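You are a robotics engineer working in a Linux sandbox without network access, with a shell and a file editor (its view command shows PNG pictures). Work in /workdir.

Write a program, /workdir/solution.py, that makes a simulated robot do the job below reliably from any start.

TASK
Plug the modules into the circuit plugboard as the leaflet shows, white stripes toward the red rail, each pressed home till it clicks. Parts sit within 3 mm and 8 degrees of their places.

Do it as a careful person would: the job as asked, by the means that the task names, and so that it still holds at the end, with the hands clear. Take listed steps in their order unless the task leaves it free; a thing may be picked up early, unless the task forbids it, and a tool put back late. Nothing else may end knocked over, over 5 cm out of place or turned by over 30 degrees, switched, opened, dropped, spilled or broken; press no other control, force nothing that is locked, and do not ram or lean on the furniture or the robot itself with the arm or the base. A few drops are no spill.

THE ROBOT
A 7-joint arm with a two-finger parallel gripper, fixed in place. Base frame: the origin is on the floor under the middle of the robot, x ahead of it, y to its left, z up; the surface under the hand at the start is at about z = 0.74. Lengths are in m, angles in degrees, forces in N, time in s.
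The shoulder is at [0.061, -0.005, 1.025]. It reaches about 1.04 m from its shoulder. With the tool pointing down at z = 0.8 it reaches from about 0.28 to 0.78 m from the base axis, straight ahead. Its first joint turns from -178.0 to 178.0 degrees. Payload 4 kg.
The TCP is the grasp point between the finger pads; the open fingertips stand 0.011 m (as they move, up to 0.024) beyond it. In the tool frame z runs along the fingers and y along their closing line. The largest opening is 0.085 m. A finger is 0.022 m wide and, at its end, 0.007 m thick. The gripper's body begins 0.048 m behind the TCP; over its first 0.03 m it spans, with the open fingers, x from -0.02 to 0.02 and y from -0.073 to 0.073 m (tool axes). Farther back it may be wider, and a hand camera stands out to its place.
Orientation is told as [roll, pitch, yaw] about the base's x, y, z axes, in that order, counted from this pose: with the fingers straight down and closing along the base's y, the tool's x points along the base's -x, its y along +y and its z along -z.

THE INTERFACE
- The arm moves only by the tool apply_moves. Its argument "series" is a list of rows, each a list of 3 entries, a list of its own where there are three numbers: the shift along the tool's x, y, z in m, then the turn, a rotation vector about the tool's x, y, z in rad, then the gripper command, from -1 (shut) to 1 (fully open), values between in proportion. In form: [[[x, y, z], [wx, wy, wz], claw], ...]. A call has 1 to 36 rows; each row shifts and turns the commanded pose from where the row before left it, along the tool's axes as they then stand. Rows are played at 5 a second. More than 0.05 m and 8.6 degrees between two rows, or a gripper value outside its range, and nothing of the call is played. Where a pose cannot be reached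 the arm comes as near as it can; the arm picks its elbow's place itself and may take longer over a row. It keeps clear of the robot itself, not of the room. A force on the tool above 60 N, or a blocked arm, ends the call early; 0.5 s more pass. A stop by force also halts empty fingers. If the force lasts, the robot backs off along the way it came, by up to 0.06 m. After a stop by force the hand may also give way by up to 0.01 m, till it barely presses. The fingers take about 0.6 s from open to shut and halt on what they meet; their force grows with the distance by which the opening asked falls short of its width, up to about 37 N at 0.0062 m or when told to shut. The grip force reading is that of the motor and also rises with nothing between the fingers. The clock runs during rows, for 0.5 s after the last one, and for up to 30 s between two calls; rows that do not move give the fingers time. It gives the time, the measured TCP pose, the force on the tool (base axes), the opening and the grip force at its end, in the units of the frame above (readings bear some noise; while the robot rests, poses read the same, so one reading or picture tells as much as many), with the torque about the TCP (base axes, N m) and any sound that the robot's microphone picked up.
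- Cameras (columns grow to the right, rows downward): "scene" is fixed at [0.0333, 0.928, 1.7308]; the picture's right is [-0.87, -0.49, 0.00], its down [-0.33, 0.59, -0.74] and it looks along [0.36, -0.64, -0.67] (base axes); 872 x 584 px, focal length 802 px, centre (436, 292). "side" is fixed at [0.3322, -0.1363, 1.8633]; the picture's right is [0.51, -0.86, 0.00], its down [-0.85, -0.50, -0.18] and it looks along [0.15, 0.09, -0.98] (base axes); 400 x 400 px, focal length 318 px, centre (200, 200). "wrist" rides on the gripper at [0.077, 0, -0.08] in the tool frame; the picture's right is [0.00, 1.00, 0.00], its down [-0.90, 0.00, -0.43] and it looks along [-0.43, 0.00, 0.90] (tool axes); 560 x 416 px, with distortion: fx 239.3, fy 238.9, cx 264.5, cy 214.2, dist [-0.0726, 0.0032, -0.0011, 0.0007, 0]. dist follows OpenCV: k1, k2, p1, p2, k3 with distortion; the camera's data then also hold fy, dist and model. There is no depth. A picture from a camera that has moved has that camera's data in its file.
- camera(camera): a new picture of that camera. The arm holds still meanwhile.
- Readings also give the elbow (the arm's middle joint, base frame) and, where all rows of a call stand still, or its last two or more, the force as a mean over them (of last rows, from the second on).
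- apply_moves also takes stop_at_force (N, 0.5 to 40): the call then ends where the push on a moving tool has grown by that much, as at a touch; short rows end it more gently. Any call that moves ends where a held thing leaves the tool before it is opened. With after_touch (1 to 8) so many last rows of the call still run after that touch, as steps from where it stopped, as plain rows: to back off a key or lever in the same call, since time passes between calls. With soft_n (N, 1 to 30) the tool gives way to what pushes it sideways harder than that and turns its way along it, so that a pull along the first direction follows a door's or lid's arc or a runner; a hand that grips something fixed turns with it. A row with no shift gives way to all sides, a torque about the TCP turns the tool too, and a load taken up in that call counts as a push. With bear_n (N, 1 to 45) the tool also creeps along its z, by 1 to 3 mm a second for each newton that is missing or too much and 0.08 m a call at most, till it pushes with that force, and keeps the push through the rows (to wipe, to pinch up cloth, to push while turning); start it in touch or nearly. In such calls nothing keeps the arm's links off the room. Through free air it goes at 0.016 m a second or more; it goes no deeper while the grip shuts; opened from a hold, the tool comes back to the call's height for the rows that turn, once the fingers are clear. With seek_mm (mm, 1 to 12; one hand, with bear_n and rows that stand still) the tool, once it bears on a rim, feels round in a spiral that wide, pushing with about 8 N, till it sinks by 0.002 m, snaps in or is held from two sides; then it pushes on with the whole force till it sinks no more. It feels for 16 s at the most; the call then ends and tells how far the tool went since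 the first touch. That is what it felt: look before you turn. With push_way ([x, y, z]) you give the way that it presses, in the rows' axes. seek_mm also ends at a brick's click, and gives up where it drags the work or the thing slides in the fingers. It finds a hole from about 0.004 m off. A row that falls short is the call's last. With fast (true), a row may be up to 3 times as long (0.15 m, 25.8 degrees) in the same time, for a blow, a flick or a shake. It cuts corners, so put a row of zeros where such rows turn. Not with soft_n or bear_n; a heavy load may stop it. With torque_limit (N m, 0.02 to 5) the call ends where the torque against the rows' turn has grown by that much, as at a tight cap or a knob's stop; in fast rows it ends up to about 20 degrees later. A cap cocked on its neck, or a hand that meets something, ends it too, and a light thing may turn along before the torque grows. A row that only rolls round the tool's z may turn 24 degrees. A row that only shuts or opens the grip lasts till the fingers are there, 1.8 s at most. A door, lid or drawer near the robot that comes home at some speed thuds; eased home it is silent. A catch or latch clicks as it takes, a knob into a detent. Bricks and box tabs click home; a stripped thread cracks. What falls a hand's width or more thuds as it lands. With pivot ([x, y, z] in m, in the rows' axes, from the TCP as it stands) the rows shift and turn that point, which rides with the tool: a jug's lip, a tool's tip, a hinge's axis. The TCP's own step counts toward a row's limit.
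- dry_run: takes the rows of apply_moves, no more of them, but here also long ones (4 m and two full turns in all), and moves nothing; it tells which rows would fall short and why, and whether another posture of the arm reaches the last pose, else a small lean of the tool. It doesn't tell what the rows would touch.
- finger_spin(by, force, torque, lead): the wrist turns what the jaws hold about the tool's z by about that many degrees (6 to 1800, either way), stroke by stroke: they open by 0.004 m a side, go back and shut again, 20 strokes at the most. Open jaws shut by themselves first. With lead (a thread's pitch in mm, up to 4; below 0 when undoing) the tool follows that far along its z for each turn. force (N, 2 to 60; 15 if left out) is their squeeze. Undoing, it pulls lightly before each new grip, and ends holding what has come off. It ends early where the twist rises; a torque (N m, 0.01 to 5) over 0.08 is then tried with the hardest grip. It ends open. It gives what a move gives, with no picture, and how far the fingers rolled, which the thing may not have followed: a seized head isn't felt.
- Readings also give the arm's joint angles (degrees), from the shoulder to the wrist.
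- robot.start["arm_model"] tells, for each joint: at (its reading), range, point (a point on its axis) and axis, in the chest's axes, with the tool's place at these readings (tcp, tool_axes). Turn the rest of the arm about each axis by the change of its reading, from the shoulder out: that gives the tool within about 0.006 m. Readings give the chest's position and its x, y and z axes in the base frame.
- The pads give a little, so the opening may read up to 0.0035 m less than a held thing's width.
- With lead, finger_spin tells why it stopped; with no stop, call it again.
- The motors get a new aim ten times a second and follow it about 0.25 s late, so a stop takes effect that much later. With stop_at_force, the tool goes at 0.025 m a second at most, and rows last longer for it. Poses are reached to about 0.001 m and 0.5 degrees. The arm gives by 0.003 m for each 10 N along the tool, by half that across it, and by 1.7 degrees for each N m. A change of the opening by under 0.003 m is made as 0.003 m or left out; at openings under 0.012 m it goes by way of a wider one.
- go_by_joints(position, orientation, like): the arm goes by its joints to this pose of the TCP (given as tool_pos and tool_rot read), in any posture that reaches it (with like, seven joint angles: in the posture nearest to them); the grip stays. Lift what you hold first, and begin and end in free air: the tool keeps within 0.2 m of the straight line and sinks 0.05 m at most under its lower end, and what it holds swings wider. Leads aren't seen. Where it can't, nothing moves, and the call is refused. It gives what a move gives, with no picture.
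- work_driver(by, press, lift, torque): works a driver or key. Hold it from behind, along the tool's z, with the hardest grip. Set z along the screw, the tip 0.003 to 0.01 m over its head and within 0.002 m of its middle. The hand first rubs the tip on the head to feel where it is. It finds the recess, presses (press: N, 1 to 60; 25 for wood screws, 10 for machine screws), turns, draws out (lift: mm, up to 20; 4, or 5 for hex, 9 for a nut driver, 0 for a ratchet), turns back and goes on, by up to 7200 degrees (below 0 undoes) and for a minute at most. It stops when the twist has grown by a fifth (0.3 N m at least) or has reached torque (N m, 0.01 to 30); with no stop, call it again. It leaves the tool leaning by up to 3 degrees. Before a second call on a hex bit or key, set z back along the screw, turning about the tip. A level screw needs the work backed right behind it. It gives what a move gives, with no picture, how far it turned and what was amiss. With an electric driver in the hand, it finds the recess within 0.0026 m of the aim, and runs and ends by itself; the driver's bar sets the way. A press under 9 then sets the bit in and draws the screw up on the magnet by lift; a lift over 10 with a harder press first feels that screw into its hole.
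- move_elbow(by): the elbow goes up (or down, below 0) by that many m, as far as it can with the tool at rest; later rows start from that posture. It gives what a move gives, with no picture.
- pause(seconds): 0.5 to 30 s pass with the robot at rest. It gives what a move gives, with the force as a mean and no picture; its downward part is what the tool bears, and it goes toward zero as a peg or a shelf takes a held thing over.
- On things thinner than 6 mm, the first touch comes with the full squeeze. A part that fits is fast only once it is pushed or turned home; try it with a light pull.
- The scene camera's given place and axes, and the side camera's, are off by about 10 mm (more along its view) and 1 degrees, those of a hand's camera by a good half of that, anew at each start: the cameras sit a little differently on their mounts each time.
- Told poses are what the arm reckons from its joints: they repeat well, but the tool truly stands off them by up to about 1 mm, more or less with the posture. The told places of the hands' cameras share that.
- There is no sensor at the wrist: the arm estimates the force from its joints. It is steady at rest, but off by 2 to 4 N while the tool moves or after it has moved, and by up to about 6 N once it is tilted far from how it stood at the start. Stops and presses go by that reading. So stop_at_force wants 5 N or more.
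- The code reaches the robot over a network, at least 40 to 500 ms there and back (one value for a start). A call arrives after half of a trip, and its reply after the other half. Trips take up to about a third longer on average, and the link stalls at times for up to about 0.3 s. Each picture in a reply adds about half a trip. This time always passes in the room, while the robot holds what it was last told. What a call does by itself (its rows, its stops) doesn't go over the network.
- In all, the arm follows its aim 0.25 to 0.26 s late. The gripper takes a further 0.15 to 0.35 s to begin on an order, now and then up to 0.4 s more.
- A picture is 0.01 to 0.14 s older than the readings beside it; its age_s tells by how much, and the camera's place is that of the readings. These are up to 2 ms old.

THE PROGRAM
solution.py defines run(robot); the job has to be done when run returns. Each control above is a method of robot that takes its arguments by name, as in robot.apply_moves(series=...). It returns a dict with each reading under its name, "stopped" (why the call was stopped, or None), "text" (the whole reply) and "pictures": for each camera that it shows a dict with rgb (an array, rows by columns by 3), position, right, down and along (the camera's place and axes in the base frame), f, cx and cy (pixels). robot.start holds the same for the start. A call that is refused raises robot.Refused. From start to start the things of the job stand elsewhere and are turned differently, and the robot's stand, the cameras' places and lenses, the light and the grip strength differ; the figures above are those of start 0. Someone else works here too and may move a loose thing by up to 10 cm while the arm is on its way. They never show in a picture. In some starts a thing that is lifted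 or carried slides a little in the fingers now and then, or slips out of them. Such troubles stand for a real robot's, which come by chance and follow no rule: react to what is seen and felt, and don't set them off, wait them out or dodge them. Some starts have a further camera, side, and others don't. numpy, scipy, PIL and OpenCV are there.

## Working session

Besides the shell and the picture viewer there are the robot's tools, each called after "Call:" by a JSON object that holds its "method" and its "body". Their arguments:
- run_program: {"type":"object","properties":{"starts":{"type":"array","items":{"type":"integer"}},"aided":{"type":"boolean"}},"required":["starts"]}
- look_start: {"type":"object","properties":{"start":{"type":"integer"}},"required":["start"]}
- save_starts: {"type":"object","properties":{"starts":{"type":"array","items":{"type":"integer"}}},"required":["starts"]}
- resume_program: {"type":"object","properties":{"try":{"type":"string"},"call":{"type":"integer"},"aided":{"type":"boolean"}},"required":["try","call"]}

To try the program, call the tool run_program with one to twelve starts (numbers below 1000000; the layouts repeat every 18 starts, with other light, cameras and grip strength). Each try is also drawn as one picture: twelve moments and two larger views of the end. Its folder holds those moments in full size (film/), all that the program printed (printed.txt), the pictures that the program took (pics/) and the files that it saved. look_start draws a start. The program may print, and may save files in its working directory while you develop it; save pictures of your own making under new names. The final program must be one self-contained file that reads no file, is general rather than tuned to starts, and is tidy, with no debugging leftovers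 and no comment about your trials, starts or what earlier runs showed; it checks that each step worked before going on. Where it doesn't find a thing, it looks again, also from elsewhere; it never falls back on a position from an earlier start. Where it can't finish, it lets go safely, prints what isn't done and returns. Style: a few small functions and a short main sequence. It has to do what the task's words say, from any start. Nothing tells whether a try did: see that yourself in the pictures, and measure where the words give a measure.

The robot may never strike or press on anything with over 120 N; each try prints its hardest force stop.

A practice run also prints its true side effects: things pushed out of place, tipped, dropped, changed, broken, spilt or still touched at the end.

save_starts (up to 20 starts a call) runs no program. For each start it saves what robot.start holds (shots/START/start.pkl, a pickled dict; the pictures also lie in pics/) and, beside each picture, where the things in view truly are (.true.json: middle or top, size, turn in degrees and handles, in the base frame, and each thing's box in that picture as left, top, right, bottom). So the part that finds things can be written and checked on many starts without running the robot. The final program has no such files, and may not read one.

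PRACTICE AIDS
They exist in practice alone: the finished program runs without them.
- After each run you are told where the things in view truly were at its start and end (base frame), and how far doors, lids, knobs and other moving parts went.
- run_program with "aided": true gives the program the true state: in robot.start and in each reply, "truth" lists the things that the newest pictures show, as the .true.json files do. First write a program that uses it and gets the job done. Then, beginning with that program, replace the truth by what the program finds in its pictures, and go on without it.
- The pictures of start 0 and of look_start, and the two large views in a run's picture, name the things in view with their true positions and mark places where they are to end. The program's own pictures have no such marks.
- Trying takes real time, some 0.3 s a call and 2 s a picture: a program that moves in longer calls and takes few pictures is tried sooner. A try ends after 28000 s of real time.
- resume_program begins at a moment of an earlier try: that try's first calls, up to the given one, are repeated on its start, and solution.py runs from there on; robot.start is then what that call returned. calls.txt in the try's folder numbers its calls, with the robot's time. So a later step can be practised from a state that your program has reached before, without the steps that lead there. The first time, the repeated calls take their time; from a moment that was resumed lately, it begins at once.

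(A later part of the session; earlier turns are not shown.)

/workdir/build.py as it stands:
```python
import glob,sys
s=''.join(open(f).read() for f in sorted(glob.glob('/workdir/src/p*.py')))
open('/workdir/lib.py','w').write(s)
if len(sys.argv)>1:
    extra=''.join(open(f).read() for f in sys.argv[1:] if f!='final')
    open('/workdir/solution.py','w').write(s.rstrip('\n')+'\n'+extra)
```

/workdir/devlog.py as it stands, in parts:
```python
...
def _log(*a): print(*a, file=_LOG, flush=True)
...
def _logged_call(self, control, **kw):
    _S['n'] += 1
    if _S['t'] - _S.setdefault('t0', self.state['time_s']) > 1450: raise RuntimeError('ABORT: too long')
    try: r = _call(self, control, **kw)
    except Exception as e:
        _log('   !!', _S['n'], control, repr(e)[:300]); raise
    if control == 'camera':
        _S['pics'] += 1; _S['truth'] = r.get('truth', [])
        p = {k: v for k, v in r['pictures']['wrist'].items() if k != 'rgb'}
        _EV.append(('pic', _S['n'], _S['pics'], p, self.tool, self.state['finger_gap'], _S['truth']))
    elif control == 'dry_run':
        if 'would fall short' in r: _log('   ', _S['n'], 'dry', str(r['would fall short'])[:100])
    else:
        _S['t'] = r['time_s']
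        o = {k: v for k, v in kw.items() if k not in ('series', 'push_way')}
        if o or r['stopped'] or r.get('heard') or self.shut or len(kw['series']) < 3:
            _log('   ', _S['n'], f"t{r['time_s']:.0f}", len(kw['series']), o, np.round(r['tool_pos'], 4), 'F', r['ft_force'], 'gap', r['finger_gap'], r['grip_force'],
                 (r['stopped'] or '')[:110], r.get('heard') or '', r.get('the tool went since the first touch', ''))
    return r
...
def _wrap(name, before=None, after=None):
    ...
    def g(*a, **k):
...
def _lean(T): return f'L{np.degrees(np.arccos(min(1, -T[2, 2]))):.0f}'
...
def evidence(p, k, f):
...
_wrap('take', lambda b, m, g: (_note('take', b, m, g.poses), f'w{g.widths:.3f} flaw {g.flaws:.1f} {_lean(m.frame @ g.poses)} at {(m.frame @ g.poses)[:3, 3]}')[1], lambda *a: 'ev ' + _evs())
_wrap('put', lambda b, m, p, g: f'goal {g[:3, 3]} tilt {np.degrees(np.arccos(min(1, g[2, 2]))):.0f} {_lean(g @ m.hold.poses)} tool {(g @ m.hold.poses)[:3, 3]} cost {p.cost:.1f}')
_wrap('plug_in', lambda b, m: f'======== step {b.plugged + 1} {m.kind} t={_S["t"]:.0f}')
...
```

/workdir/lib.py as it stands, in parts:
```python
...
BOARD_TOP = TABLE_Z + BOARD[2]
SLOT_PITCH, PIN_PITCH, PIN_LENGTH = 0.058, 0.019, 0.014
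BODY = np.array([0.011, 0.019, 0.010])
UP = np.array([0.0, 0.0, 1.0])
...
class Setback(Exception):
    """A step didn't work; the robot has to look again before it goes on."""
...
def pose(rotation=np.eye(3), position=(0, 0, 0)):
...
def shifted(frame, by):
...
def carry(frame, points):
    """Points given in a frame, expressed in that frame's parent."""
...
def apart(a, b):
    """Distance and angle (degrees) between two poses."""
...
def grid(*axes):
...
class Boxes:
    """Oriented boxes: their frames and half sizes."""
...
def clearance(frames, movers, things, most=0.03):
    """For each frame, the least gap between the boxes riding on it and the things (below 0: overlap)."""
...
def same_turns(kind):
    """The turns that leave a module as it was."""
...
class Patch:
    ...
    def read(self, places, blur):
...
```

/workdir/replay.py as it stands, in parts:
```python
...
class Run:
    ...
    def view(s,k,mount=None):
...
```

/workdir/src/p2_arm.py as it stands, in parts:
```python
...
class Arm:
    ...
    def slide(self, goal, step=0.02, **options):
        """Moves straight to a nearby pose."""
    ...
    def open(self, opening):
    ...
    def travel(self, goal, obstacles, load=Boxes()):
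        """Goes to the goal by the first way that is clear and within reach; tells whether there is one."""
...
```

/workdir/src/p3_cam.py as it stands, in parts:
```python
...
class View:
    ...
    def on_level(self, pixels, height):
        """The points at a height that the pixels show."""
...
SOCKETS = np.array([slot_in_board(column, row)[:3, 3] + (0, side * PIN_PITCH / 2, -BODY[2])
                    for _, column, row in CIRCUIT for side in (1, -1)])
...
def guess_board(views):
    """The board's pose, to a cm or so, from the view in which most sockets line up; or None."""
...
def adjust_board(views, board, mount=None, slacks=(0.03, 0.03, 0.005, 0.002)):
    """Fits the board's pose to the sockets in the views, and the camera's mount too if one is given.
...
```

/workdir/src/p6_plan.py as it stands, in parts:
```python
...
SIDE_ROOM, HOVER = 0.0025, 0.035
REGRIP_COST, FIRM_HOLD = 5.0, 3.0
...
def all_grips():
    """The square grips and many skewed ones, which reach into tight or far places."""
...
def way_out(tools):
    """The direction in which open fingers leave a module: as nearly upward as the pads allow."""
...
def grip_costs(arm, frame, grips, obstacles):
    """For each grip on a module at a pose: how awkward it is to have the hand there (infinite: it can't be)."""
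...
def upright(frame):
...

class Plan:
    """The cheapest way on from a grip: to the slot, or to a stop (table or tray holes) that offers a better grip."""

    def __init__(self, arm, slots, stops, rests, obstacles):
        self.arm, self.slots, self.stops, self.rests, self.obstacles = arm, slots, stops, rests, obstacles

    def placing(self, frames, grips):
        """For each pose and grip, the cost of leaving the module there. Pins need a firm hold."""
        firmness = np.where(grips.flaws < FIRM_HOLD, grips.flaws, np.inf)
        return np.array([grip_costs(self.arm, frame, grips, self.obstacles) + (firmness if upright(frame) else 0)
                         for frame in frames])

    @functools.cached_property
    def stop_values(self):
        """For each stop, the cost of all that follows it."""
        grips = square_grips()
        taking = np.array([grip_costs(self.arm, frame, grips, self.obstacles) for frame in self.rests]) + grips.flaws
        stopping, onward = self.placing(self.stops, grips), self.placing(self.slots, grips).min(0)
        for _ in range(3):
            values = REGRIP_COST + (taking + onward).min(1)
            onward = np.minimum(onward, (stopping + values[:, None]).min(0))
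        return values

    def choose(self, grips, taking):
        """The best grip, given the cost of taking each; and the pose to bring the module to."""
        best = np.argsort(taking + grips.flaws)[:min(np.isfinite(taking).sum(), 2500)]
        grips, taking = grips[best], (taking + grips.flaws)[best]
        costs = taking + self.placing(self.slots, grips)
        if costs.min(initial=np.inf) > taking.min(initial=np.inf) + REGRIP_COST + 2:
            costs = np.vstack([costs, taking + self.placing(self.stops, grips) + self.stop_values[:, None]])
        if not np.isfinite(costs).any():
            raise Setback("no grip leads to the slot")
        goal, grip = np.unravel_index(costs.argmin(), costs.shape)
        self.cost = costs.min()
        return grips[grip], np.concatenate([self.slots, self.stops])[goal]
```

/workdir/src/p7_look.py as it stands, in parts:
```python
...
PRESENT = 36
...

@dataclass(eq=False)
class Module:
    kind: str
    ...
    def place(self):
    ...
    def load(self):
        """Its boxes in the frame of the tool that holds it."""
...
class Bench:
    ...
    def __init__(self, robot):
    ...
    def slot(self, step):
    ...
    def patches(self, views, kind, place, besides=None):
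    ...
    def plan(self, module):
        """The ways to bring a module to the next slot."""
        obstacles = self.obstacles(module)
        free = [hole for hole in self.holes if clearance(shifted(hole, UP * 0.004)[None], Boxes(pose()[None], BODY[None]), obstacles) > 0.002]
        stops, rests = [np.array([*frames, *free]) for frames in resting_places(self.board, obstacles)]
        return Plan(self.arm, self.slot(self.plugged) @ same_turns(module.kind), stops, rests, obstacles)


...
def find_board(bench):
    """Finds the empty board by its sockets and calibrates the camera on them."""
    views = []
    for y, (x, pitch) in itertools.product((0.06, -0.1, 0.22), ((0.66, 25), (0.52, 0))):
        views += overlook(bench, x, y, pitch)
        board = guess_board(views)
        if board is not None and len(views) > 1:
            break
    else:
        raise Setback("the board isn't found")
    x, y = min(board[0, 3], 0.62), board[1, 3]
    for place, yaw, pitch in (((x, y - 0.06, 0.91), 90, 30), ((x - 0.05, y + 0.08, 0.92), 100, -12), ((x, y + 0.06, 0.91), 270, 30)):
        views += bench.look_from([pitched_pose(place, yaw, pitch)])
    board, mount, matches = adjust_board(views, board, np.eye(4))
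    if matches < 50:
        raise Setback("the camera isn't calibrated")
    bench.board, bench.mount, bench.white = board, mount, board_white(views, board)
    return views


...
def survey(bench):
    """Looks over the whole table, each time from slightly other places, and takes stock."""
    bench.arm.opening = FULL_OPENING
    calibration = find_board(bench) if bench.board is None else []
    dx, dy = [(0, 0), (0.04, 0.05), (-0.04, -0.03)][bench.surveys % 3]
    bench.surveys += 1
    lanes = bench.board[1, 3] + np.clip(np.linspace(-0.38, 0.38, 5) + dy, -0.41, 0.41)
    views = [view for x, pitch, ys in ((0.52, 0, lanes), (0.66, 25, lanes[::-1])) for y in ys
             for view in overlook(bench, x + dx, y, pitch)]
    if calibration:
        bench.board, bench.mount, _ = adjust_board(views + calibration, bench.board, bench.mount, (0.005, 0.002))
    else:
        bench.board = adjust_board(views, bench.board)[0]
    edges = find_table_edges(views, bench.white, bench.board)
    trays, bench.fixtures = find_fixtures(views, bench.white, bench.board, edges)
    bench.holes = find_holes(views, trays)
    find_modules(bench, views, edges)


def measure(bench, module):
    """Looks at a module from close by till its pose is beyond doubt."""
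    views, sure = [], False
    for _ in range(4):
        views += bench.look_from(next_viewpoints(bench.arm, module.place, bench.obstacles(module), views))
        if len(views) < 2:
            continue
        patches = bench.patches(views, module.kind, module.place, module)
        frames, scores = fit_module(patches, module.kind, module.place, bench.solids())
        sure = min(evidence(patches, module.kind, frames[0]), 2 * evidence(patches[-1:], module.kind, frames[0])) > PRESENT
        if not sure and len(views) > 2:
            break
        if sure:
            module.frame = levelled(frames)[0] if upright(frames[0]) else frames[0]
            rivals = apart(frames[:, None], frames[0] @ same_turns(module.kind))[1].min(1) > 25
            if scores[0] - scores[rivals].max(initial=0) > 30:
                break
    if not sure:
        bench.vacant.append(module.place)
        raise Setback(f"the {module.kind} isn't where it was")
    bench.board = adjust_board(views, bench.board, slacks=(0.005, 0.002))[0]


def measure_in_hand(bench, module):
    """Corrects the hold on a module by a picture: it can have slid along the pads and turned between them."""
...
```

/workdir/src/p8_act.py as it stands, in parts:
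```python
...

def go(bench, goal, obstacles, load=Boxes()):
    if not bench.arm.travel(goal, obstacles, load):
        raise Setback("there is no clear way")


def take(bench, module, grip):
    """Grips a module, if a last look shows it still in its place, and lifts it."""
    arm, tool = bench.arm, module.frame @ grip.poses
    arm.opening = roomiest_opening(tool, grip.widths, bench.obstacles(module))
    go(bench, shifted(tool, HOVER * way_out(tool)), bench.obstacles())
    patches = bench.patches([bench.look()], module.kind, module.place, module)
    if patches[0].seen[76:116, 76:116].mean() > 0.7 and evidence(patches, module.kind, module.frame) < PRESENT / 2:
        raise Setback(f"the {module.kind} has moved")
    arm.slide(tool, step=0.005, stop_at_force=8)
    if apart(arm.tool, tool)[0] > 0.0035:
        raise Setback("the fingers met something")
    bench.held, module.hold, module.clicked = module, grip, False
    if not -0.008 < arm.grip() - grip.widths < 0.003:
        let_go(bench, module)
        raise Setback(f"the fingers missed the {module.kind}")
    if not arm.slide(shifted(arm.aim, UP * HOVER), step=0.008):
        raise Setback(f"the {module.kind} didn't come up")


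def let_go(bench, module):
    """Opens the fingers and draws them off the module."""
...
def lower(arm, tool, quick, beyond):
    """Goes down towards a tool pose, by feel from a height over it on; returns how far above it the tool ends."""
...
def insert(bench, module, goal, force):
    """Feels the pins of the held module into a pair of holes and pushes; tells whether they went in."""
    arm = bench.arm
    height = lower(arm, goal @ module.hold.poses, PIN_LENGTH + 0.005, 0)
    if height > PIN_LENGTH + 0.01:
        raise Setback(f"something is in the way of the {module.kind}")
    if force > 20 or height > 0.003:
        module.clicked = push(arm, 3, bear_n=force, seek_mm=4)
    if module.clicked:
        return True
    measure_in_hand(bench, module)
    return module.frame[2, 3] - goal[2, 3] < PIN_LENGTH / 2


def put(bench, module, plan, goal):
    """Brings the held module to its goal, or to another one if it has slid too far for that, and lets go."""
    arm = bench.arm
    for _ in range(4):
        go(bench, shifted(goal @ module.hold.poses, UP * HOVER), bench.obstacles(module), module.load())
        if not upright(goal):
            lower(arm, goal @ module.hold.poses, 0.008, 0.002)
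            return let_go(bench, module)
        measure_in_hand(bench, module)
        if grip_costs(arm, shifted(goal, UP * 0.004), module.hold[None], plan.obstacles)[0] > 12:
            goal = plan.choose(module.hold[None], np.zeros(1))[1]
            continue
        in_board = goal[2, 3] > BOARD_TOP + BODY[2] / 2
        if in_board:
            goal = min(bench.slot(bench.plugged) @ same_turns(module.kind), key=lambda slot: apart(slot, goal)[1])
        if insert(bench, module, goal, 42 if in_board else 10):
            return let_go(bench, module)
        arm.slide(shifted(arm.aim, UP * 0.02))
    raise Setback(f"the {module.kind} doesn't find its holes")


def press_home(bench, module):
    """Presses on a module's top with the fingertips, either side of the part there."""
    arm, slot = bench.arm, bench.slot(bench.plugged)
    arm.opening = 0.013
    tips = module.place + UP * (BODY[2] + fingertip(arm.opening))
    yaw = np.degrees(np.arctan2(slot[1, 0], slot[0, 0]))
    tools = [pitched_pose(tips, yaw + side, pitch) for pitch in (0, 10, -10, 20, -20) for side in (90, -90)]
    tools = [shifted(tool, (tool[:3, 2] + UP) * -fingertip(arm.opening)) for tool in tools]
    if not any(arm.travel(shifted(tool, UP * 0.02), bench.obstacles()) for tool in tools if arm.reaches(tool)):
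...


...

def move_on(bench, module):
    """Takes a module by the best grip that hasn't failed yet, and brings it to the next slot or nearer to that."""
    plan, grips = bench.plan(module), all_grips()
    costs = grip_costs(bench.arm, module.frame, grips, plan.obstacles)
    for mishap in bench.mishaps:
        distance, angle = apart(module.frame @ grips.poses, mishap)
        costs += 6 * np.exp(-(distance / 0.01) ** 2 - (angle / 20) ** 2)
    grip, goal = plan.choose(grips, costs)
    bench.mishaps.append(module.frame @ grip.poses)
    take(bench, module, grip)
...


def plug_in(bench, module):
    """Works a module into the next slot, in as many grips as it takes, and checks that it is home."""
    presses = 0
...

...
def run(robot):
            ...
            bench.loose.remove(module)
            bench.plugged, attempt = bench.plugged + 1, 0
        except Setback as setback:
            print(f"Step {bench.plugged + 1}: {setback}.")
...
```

```bash
cd /workdir && python3 - <<'EOF'
def sub(path, old, new, count=1):
    s=open(path).read()
    assert s.count(old)>=1, (path, old)
    open(path,'w').write(s.replace(old,new,count))

s=open('src/p3_cam.py').read().rstrip('\n')+'''


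def rechecked_board(views, board, plugged):
    """The board's pose, unless the free sockets show it to lie some slots farther, or at a new place."""
    def support(frame):
        sockets = carry(frame, SOCKETS[2 * plugged:])[:, None]
        gaps = [np.linalg.norm(sockets - view.on_level(view.dots, frame[2, 3]), axis=-1) for view in views]
        return sum((gap < 0.003).any(1).sum() for gap in gaps)

    guess, shifts = guess_board(views), pose(position=grid(range(-3, 4), range(-1, 2), [0]) * SLOT_PITCH)
    rivals = [*board @ shifts] + ([] if guess is None else [*adjust_board(views, guess)[0] @ shifts])
    best = max(rivals, key=support)
    return adjust_board(views, best)[0] if support(best) > support(board) + 5 else board
'''
open('src/p3_cam.py','w').write(s+'')
sub('src/p7_look.py','''        raise Setback("the camera isn't calibrated")
''','''        raise Setback("the camera isn't calibrated")
    board = rechecked_board(views, board, 0)
''')
sub('src/p7_look.py','''        bench.board = adjust_board(views, bench.board)[0]
    edges''','''        bench.board = adjust_board(views, bench.board)[0]
    bench.board = rechecked_board(views + calibration, bench.board, bench.plugged)
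    edges''')

# ---- mishaps belong to the plan
sub('src/p6_plan.py','''    def __init__(self, arm, slots, stops, rests, obstacles):
        self.arm, self.slots, self.stops, self.rests, self.obstacles = arm, slots, stops, rests, obstacles

    def placing(self, frames, grips):
        """For each pose and grip, the cost of leaving the module there. Pins need a firm hold."""
        firmness = np.where(grips.flaws < FIRM_HOLD, grips.flaws, np.inf)
        return np.array([grip_costs(self.arm, frame, grips, self.obstacles) + (firmness if upright(frame) else 0)
                         for frame in frames])
''','''    arm: Arm
    slots: np.ndarray
    stops: np.ndarray
    rests: np.ndarray
    obstacles: Boxes
    mishaps: list

    def costs(self, frame, grips):
        """For each grip, the cost of having the hand at a module's pose; it is higher where the hand has failed."""
        costs = grip_costs(self.arm, frame, grips, self.obstacles)
        for mishap in self.mishaps:
            distance, angle = apart(frame @ grips.poses, mishap)
            costs += 6 * np.exp(-(distance / 0.01) ** 2 - (angle / 20) ** 2)
        return costs

    def placing(self, frames, grips):
        """For each pose and grip, the cost of leaving the module there. Pins need a firm hold."""
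        firmness = np.where(grips.flaws < FIRM_HOLD, grips.flaws, np.inf)
        return np.array([self.costs(frame, grips) + (firmness if upright(frame) else 0) for frame in frames])
''')
sub('src/p6_plan.py','class Plan:','@dataclass\nclass Plan:')
sub('src/p6_plan.py','np.array([grip_costs(self.arm, frame, grips, self.obstacles) for frame in self.rests])','np.array([self.costs(frame, grips) for frame in self.rests])')
sub('src/p6_plan.py','        self.cost = costs.min()\n','')
sub('src/p7_look.py','''        free = [hole for hole in self.holes if clearance(shifted(hole, UP * 0.004)[None], Boxes(pose()[None], BODY[None]), obstacles) > 0.002]
''','''        free = self.holes[clearance(shifted(self.holes, UP * 0.004), Boxes(pose()[None], BODY[None]), obstacles) > 0.002]
''')
sub('src/p7_look.py','stops, rests, obstacles)\n','stops, rests, obstacles, self.mishaps)\n')
sub('src/p7_look.py','''        sure = min(evidence(patches, module.kind, frames[0]), 2 * evidence(patches[-1:], module.kind, frames[0])) > PRESENT
        if not sure and len(views) > 2:
            break
''','''        likely = evidence(patches, module.kind, frames[0]) > PRESENT
        sure = likely and evidence(patches[-1:], module.kind, frames[0]) > PRESENT / 2
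        if not likely and len(views) > 2:
            break
''')

sub('src/p8_act.py','''def go(bench, goal, obstacles, load=Boxes()):
    if not bench.arm.travel(goal, obstacles, load):
        raise Setback("there is no clear way")


''','''def mishap(bench, tool, what):
    """A setback at a tool pose, which plans will shun from now on."""
    bench.mishaps.append(tool)
    return Setback(what)


''')
sub('src/p8_act.py','''    go(bench, shifted(tool, HOVER * way_out(tool)), bench.obstacles())
''','''    if not arm.travel(shifted(tool, HOVER * way_out(tool)), bench.obstacles()):
        raise mishap(bench, tool, f"there is no clear way to the {module.kind}")
''')
sub('src/p8_act.py','raise Setback(f"the {module.kind} has moved")','raise mishap(bench, tool, f"the {module.kind} isn\'t under the fingers")')
sub('src/p8_act.py','raise Setback("the fingers met something")','raise mishap(bench, tool, "the fingers met something")')
sub('src/p8_act.py','raise Setback(f"the fingers missed the {module.kind}")','raise mishap(bench, tool, f"the fingers missed the {module.kind}")')
sub('src/p8_act.py','raise Setback(f"the {module.kind} didn\'t come up")','raise mishap(bench, tool, f"the {module.kind} didn\'t come up")')
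sub('src/p8_act.py','return module.frame[2, 3] - goal[2, 3] < PIN_LENGTH / 2','return abs(module.frame[2, 3] - goal[2, 3]) < PIN_LENGTH / 2')
s=open('src/p8_act.py').read()
a=s.index('def put(bench'); b=s.index('def press_home')
s=s[:a]+'''def put(bench, module, goal):
    """Brings the held module to its goal and lets go; to another if the way is barred or the module has slid too far."""
    arm, obstacles = bench.arm, bench.obstacles(module)
    for _ in range(5):
        if goal is None:
            goal = bench.plan(module).choose(module.hold[None], np.zeros(1))[1]
        tool = goal @ module.hold.poses
        if not arm.travel(shifted(tool, UP * HOVER), obstacles, module.load()):
            bench.mishaps.append(tool)
            goal = None
            continue
        if not upright(goal):
            lower(arm, tool, 0.008, 0.002)
            return let_go(bench, module)
        measure_in_hand(bench, module)
        if grip_costs(arm, shifted(goal, UP * 0.004), module.hold[None], obstacles)[0] > 12:
            goal = None
            continue
        in_board = goal[2, 3] > BOARD_TOP + BODY[2] / 2
        if in_board:
            goal = min(bench.slot(bench.plugged) @ same_turns(module.kind), key=lambda slot: apart(slot, goal)[1])
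        if insert(bench, module, goal, 42 if in_board else 10):
            return let_go(bench, module)
        arm.slide(shifted(arm.aim, UP * 0.02))
    raise mishap(bench, tool, f"the {module.kind} doesn't find its holes")


'''+s[b:]
a=s.index('def move_on'); b=s.index('def plug_in')
s=s[:a]+'''def move_on(bench, module):
    """Takes a module by the best grip and brings it to the next slot, or to a stop on the way there."""
    plan = bench.plan(module)
    grip, goal = plan.choose(all_grips(), plan.costs(module.frame, all_grips()))
    take(bench, module, grip)
    put(bench, module, goal)


'''+s[b:]
s=s.replace('''            bench.plugged, attempt = bench.plugged + 1, 0
''','''            bench.plugged, bench.mishaps, attempt = bench.plugged + 1, [], 0
''')
open('src/p8_act.py','w').write(s)
sub('devlog.py','''_wrap('put', lambda b, m, p, g: f'goal {g[:3, 3]} tilt {np.degrees(np.arccos(min(1, g[2, 2]))):.0f} {_lean(g @ m.hold.poses)} tool {(g @ m.hold.poses)[:3, 3]} cost {p.cost:.1f}')''',
 '''_wrap('put', lambda b, m, g: f'goal {g[:3, 3]} tilt {np.degrees(np.arccos(min(1, g[2, 2]))):.0f} {_lean(g @ m.hold.poses)} tool {(g @ m.hold.poses)[:3, 3]}')''')
sub('devlog.py',"len(kw['series']) < 3","len(kw.get('series', '')) < 3")
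sub('devlog.py',"""_log('   ', _S['n'], f"t{r['time_s']:.0f}", len(kw['series']),""","""_log('   ', _S['n'], f"t{r['time_s']:.0f}", len(kw.get('series', '')),""")
sub('devlog.py',"> 1450","> 2000")
EOF
python3 build.py; tail -c 300 src/p3_cam.py | cat -A | tail -3; head -3 src/p4_scene.py; cat dev.py | head -40
```

```text
    rivals = [*board @ shifts] + ([] if guess is None else [*adjust_board(views, guess)[0] @ shifts])$
    best = max(rivals, key=support)$
    return adjust_board(views, best)[0] if support(best) > support(board) + 5 else board$

# ---------------------------------------------------------------- the other things on the table

from lib import *
from geo import load,truth
import glob,time,pickle,os
from mont import mont
np.set_printoptions(suppress=True,precision=4,linewidth=200)
def old_views(run,skip=1):
    vs=[]
    for f in sorted(glob.glob(f'runs/{run}/pics/*wrist.png'))[skip:]:
        c=load(f);c['rgb']=c['bgr'][...,::-1]
        v=View(c,None,0.085,np.eye(4));v.tool=v.told@np.linalg.inv(CAMERA_IN_TOOL);vs.append(v)
    b=guess_board(vs)
    b,m,n=adjust_board(vs,b,np.eye(4))
    return vs,b,m
def save(name,rgb): cv2.imwrite('v/'+name,np.uint8(np.clip(rgb[...,::-1],0,255)))
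def ortho(vs,z,res=0.001,x=(0.3,1.1),y=(-0.7,0.8)):
    X,Y=np.meshgrid(np.arange(x[1],x[0],-res),np.arange(y[1],y[0],-res),indexing='ij');P=np.stack([X,Y,0*X+z],-1)
    acc=0;W=1e-30
    for v in vs:
        p=v.pixels(P);w=(sample(v.unhidden(),p)>.99)*((v.eye[2]-z)/np.linalg.norm(P-v.eye,axis=-1))**24
        acc=acc+sample(v.rgb,p)*w[...,None];W=W+w
    return acc/W[...,None]
def rundir(i): return [d for d in glob.glob(f'runs/0*_start{i}') if d[5:8] in('008','009','010')][0]
def data(i):
    """-> dict(survey, cal, close{tag:[views]}, board, mount, white, mods)"""
    raw=pickle.load(open(rundir(i)+'/views.pkl','rb'))
    c=f'cache/cal{i}.pkl';os.makedirs('cache',exist_ok=True)
    if not os.path.exists(c):
        vs=[View(p,T,o,np.eye(4)) for tag,p,T,o,tr in raw if tag in('survey','cal')]
        b=guess_board(vs[:12]);b,m,n=adjust_board(vs,b,np.eye(4))
        pickle.dump((b,m),open(c,'wb'))
    b,m=pickle.load(open(c,'rb'))
    D=dict(survey=[],cal=[],close={},board=b,mount=m,mods={})
    for tag,p,T,o,tr in raw:
        v=View(p,T,o,m);v.truth=tr
        if isinstance(tag,str): D[tag].append(v)
        else: D['close'].setdefault(tag,[]).append(v)
        if tag=='survey':
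            for t in tr:
                if t['name'].endswith('module'): D['mods'][t['name'],tuple(t['centre'])]=t
    D['white']=board_white(D['survey'],b)
```

```bash
cd /workdir && cat > t45.py <<'EOF'
from replay import *
import time
np.set_printoptions(suppress=True, precision=3, linewidth=200)
for st in (32,19,20,21,27,35):
    r=Run(f'015_start{st}')
    for i,s in enumerate(r.surveys[:3]):
        plugged=sum(1 for _ in [0])*0
        # plugged count from the log
        import re
        ls=[l for l in open(r.dir+'/log.txt') if l.startswith('survey')]
        plugged=14-int(re.search(r'/(\d+)\s*$',ls[i])[1])
        for name,views in ((('cal',[r.view(k) for k in range(1,6)]),) if i==0 else ())+(('survey',[r.view(k) for k in range(s[2]-9,s[2]+1)]),):
            out=[];t=time.time()
            for sh in ((0,0),(1,0),(-1,0),(0,1),(0.7,1.2)):
                b=L.rechecked_board(views,s[3]@L.pose(position=np.array([*sh,0])*L.SLOT_PITCH),plugged)
                out.append((np.round((b[:2,3]-s[3][:2,3])*1000).astype(int).tolist()))
            print(st,name,'plugged',plugged,out,round((time.time()-t)/5,1))
EOF
python3 t45.py
```

```text
32 cal plugged 0 [[57, -10], [57, -10], [57, -10], [57, -10], [57, -10]] 0.2
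32 survey plugged 0 [[57, -10], [57, -10], [57, -10], [57, -10], [57, -10]] 0.4
32 survey plugged 0 [[57, -10], [57, -10], [57, -10], [57, -10], [57, -10]] 0.4
32 survey plugged 0 [[57, -10], [57, -10], [57, -10], [57, -10], [57, -10]] 0.3
19 cal plugged 0 [[0, 0], [0, 0], [0, 0], [0, 0], [0, 0]] 0.2
19 survey plugged 0 [[0, 0], [0, 0], [0, 0], [0, 0], [0, 0]] 0.3
19 survey plugged 9 [[0, 0], [0, 0], [0, 0], [0, 0], [0, 0]] 0.3
19 survey plugged 9 [[0, 0], [0, 0], [0, 0], [0, 0], [0, 0]] 0.3
20 cal plugged 0 [[0, 0], [0, 0], [0, 0], [0, 0], [0, 0]] 0.2
20 survey plugged 0 [[0, 0], [0, 0], [0, 0], [0, 0], [0, 0]] 0.3
20 survey plugged 9 [[0, 0], [0, 0], [0, 0], [0, 0], [0, 0]] 0.3
20 survey plugged 9 [[0, 0], [0, 0], [0, 0], [0, 0], [0, 0]] 0.3
21 cal plugged 0 [[0, 0], [0, 0], [0, 0], [0, 0], [0, 0]] 0.2
21 survey plugged 0 [[0, 0], [0, 0], [0, 0], [0, 0], [0, 0]] 0.3
21 survey plugged 10 [[0, 0], [0, 0], [0, 0], [0, 0], [66, -46]] 0.3
27 cal plugged 0 [[0, 0], [0, 0], [0, 0], [0, 0], [0, 0]] 0.2
27 survey plugged 0 [[0, 0], [0, 0], [0, 0], [0, 0], [0, 0]] 0.3
27 survey plugged 10 [[0, 0], [0, 0], [0, 0], [0, 0], [0, 0]] 0.4
35 cal plugged 0 [[0, 0], [0, 0], [0, 0], [0, 0], [0, 0]] 0.2
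35 survey plugged 0 [[0, 0], [0, 0], [0, 0], [0, 0], [0, 0]] 0.3
35 survey plugged 4 [[0, 0], [0, 0], [0, 0], [0, 0], [0, 0]] 0.3
35 survey plugged 10 [[0, 0], [0, 0], [0, 0], [0, 0], [0, 0]] 0.3
```

```bash
cd /workdir && python3 build.py devlog.py && python3 -c "import ast;ast.parse(open('solution.py').read())"
```

```text
(no output)
```

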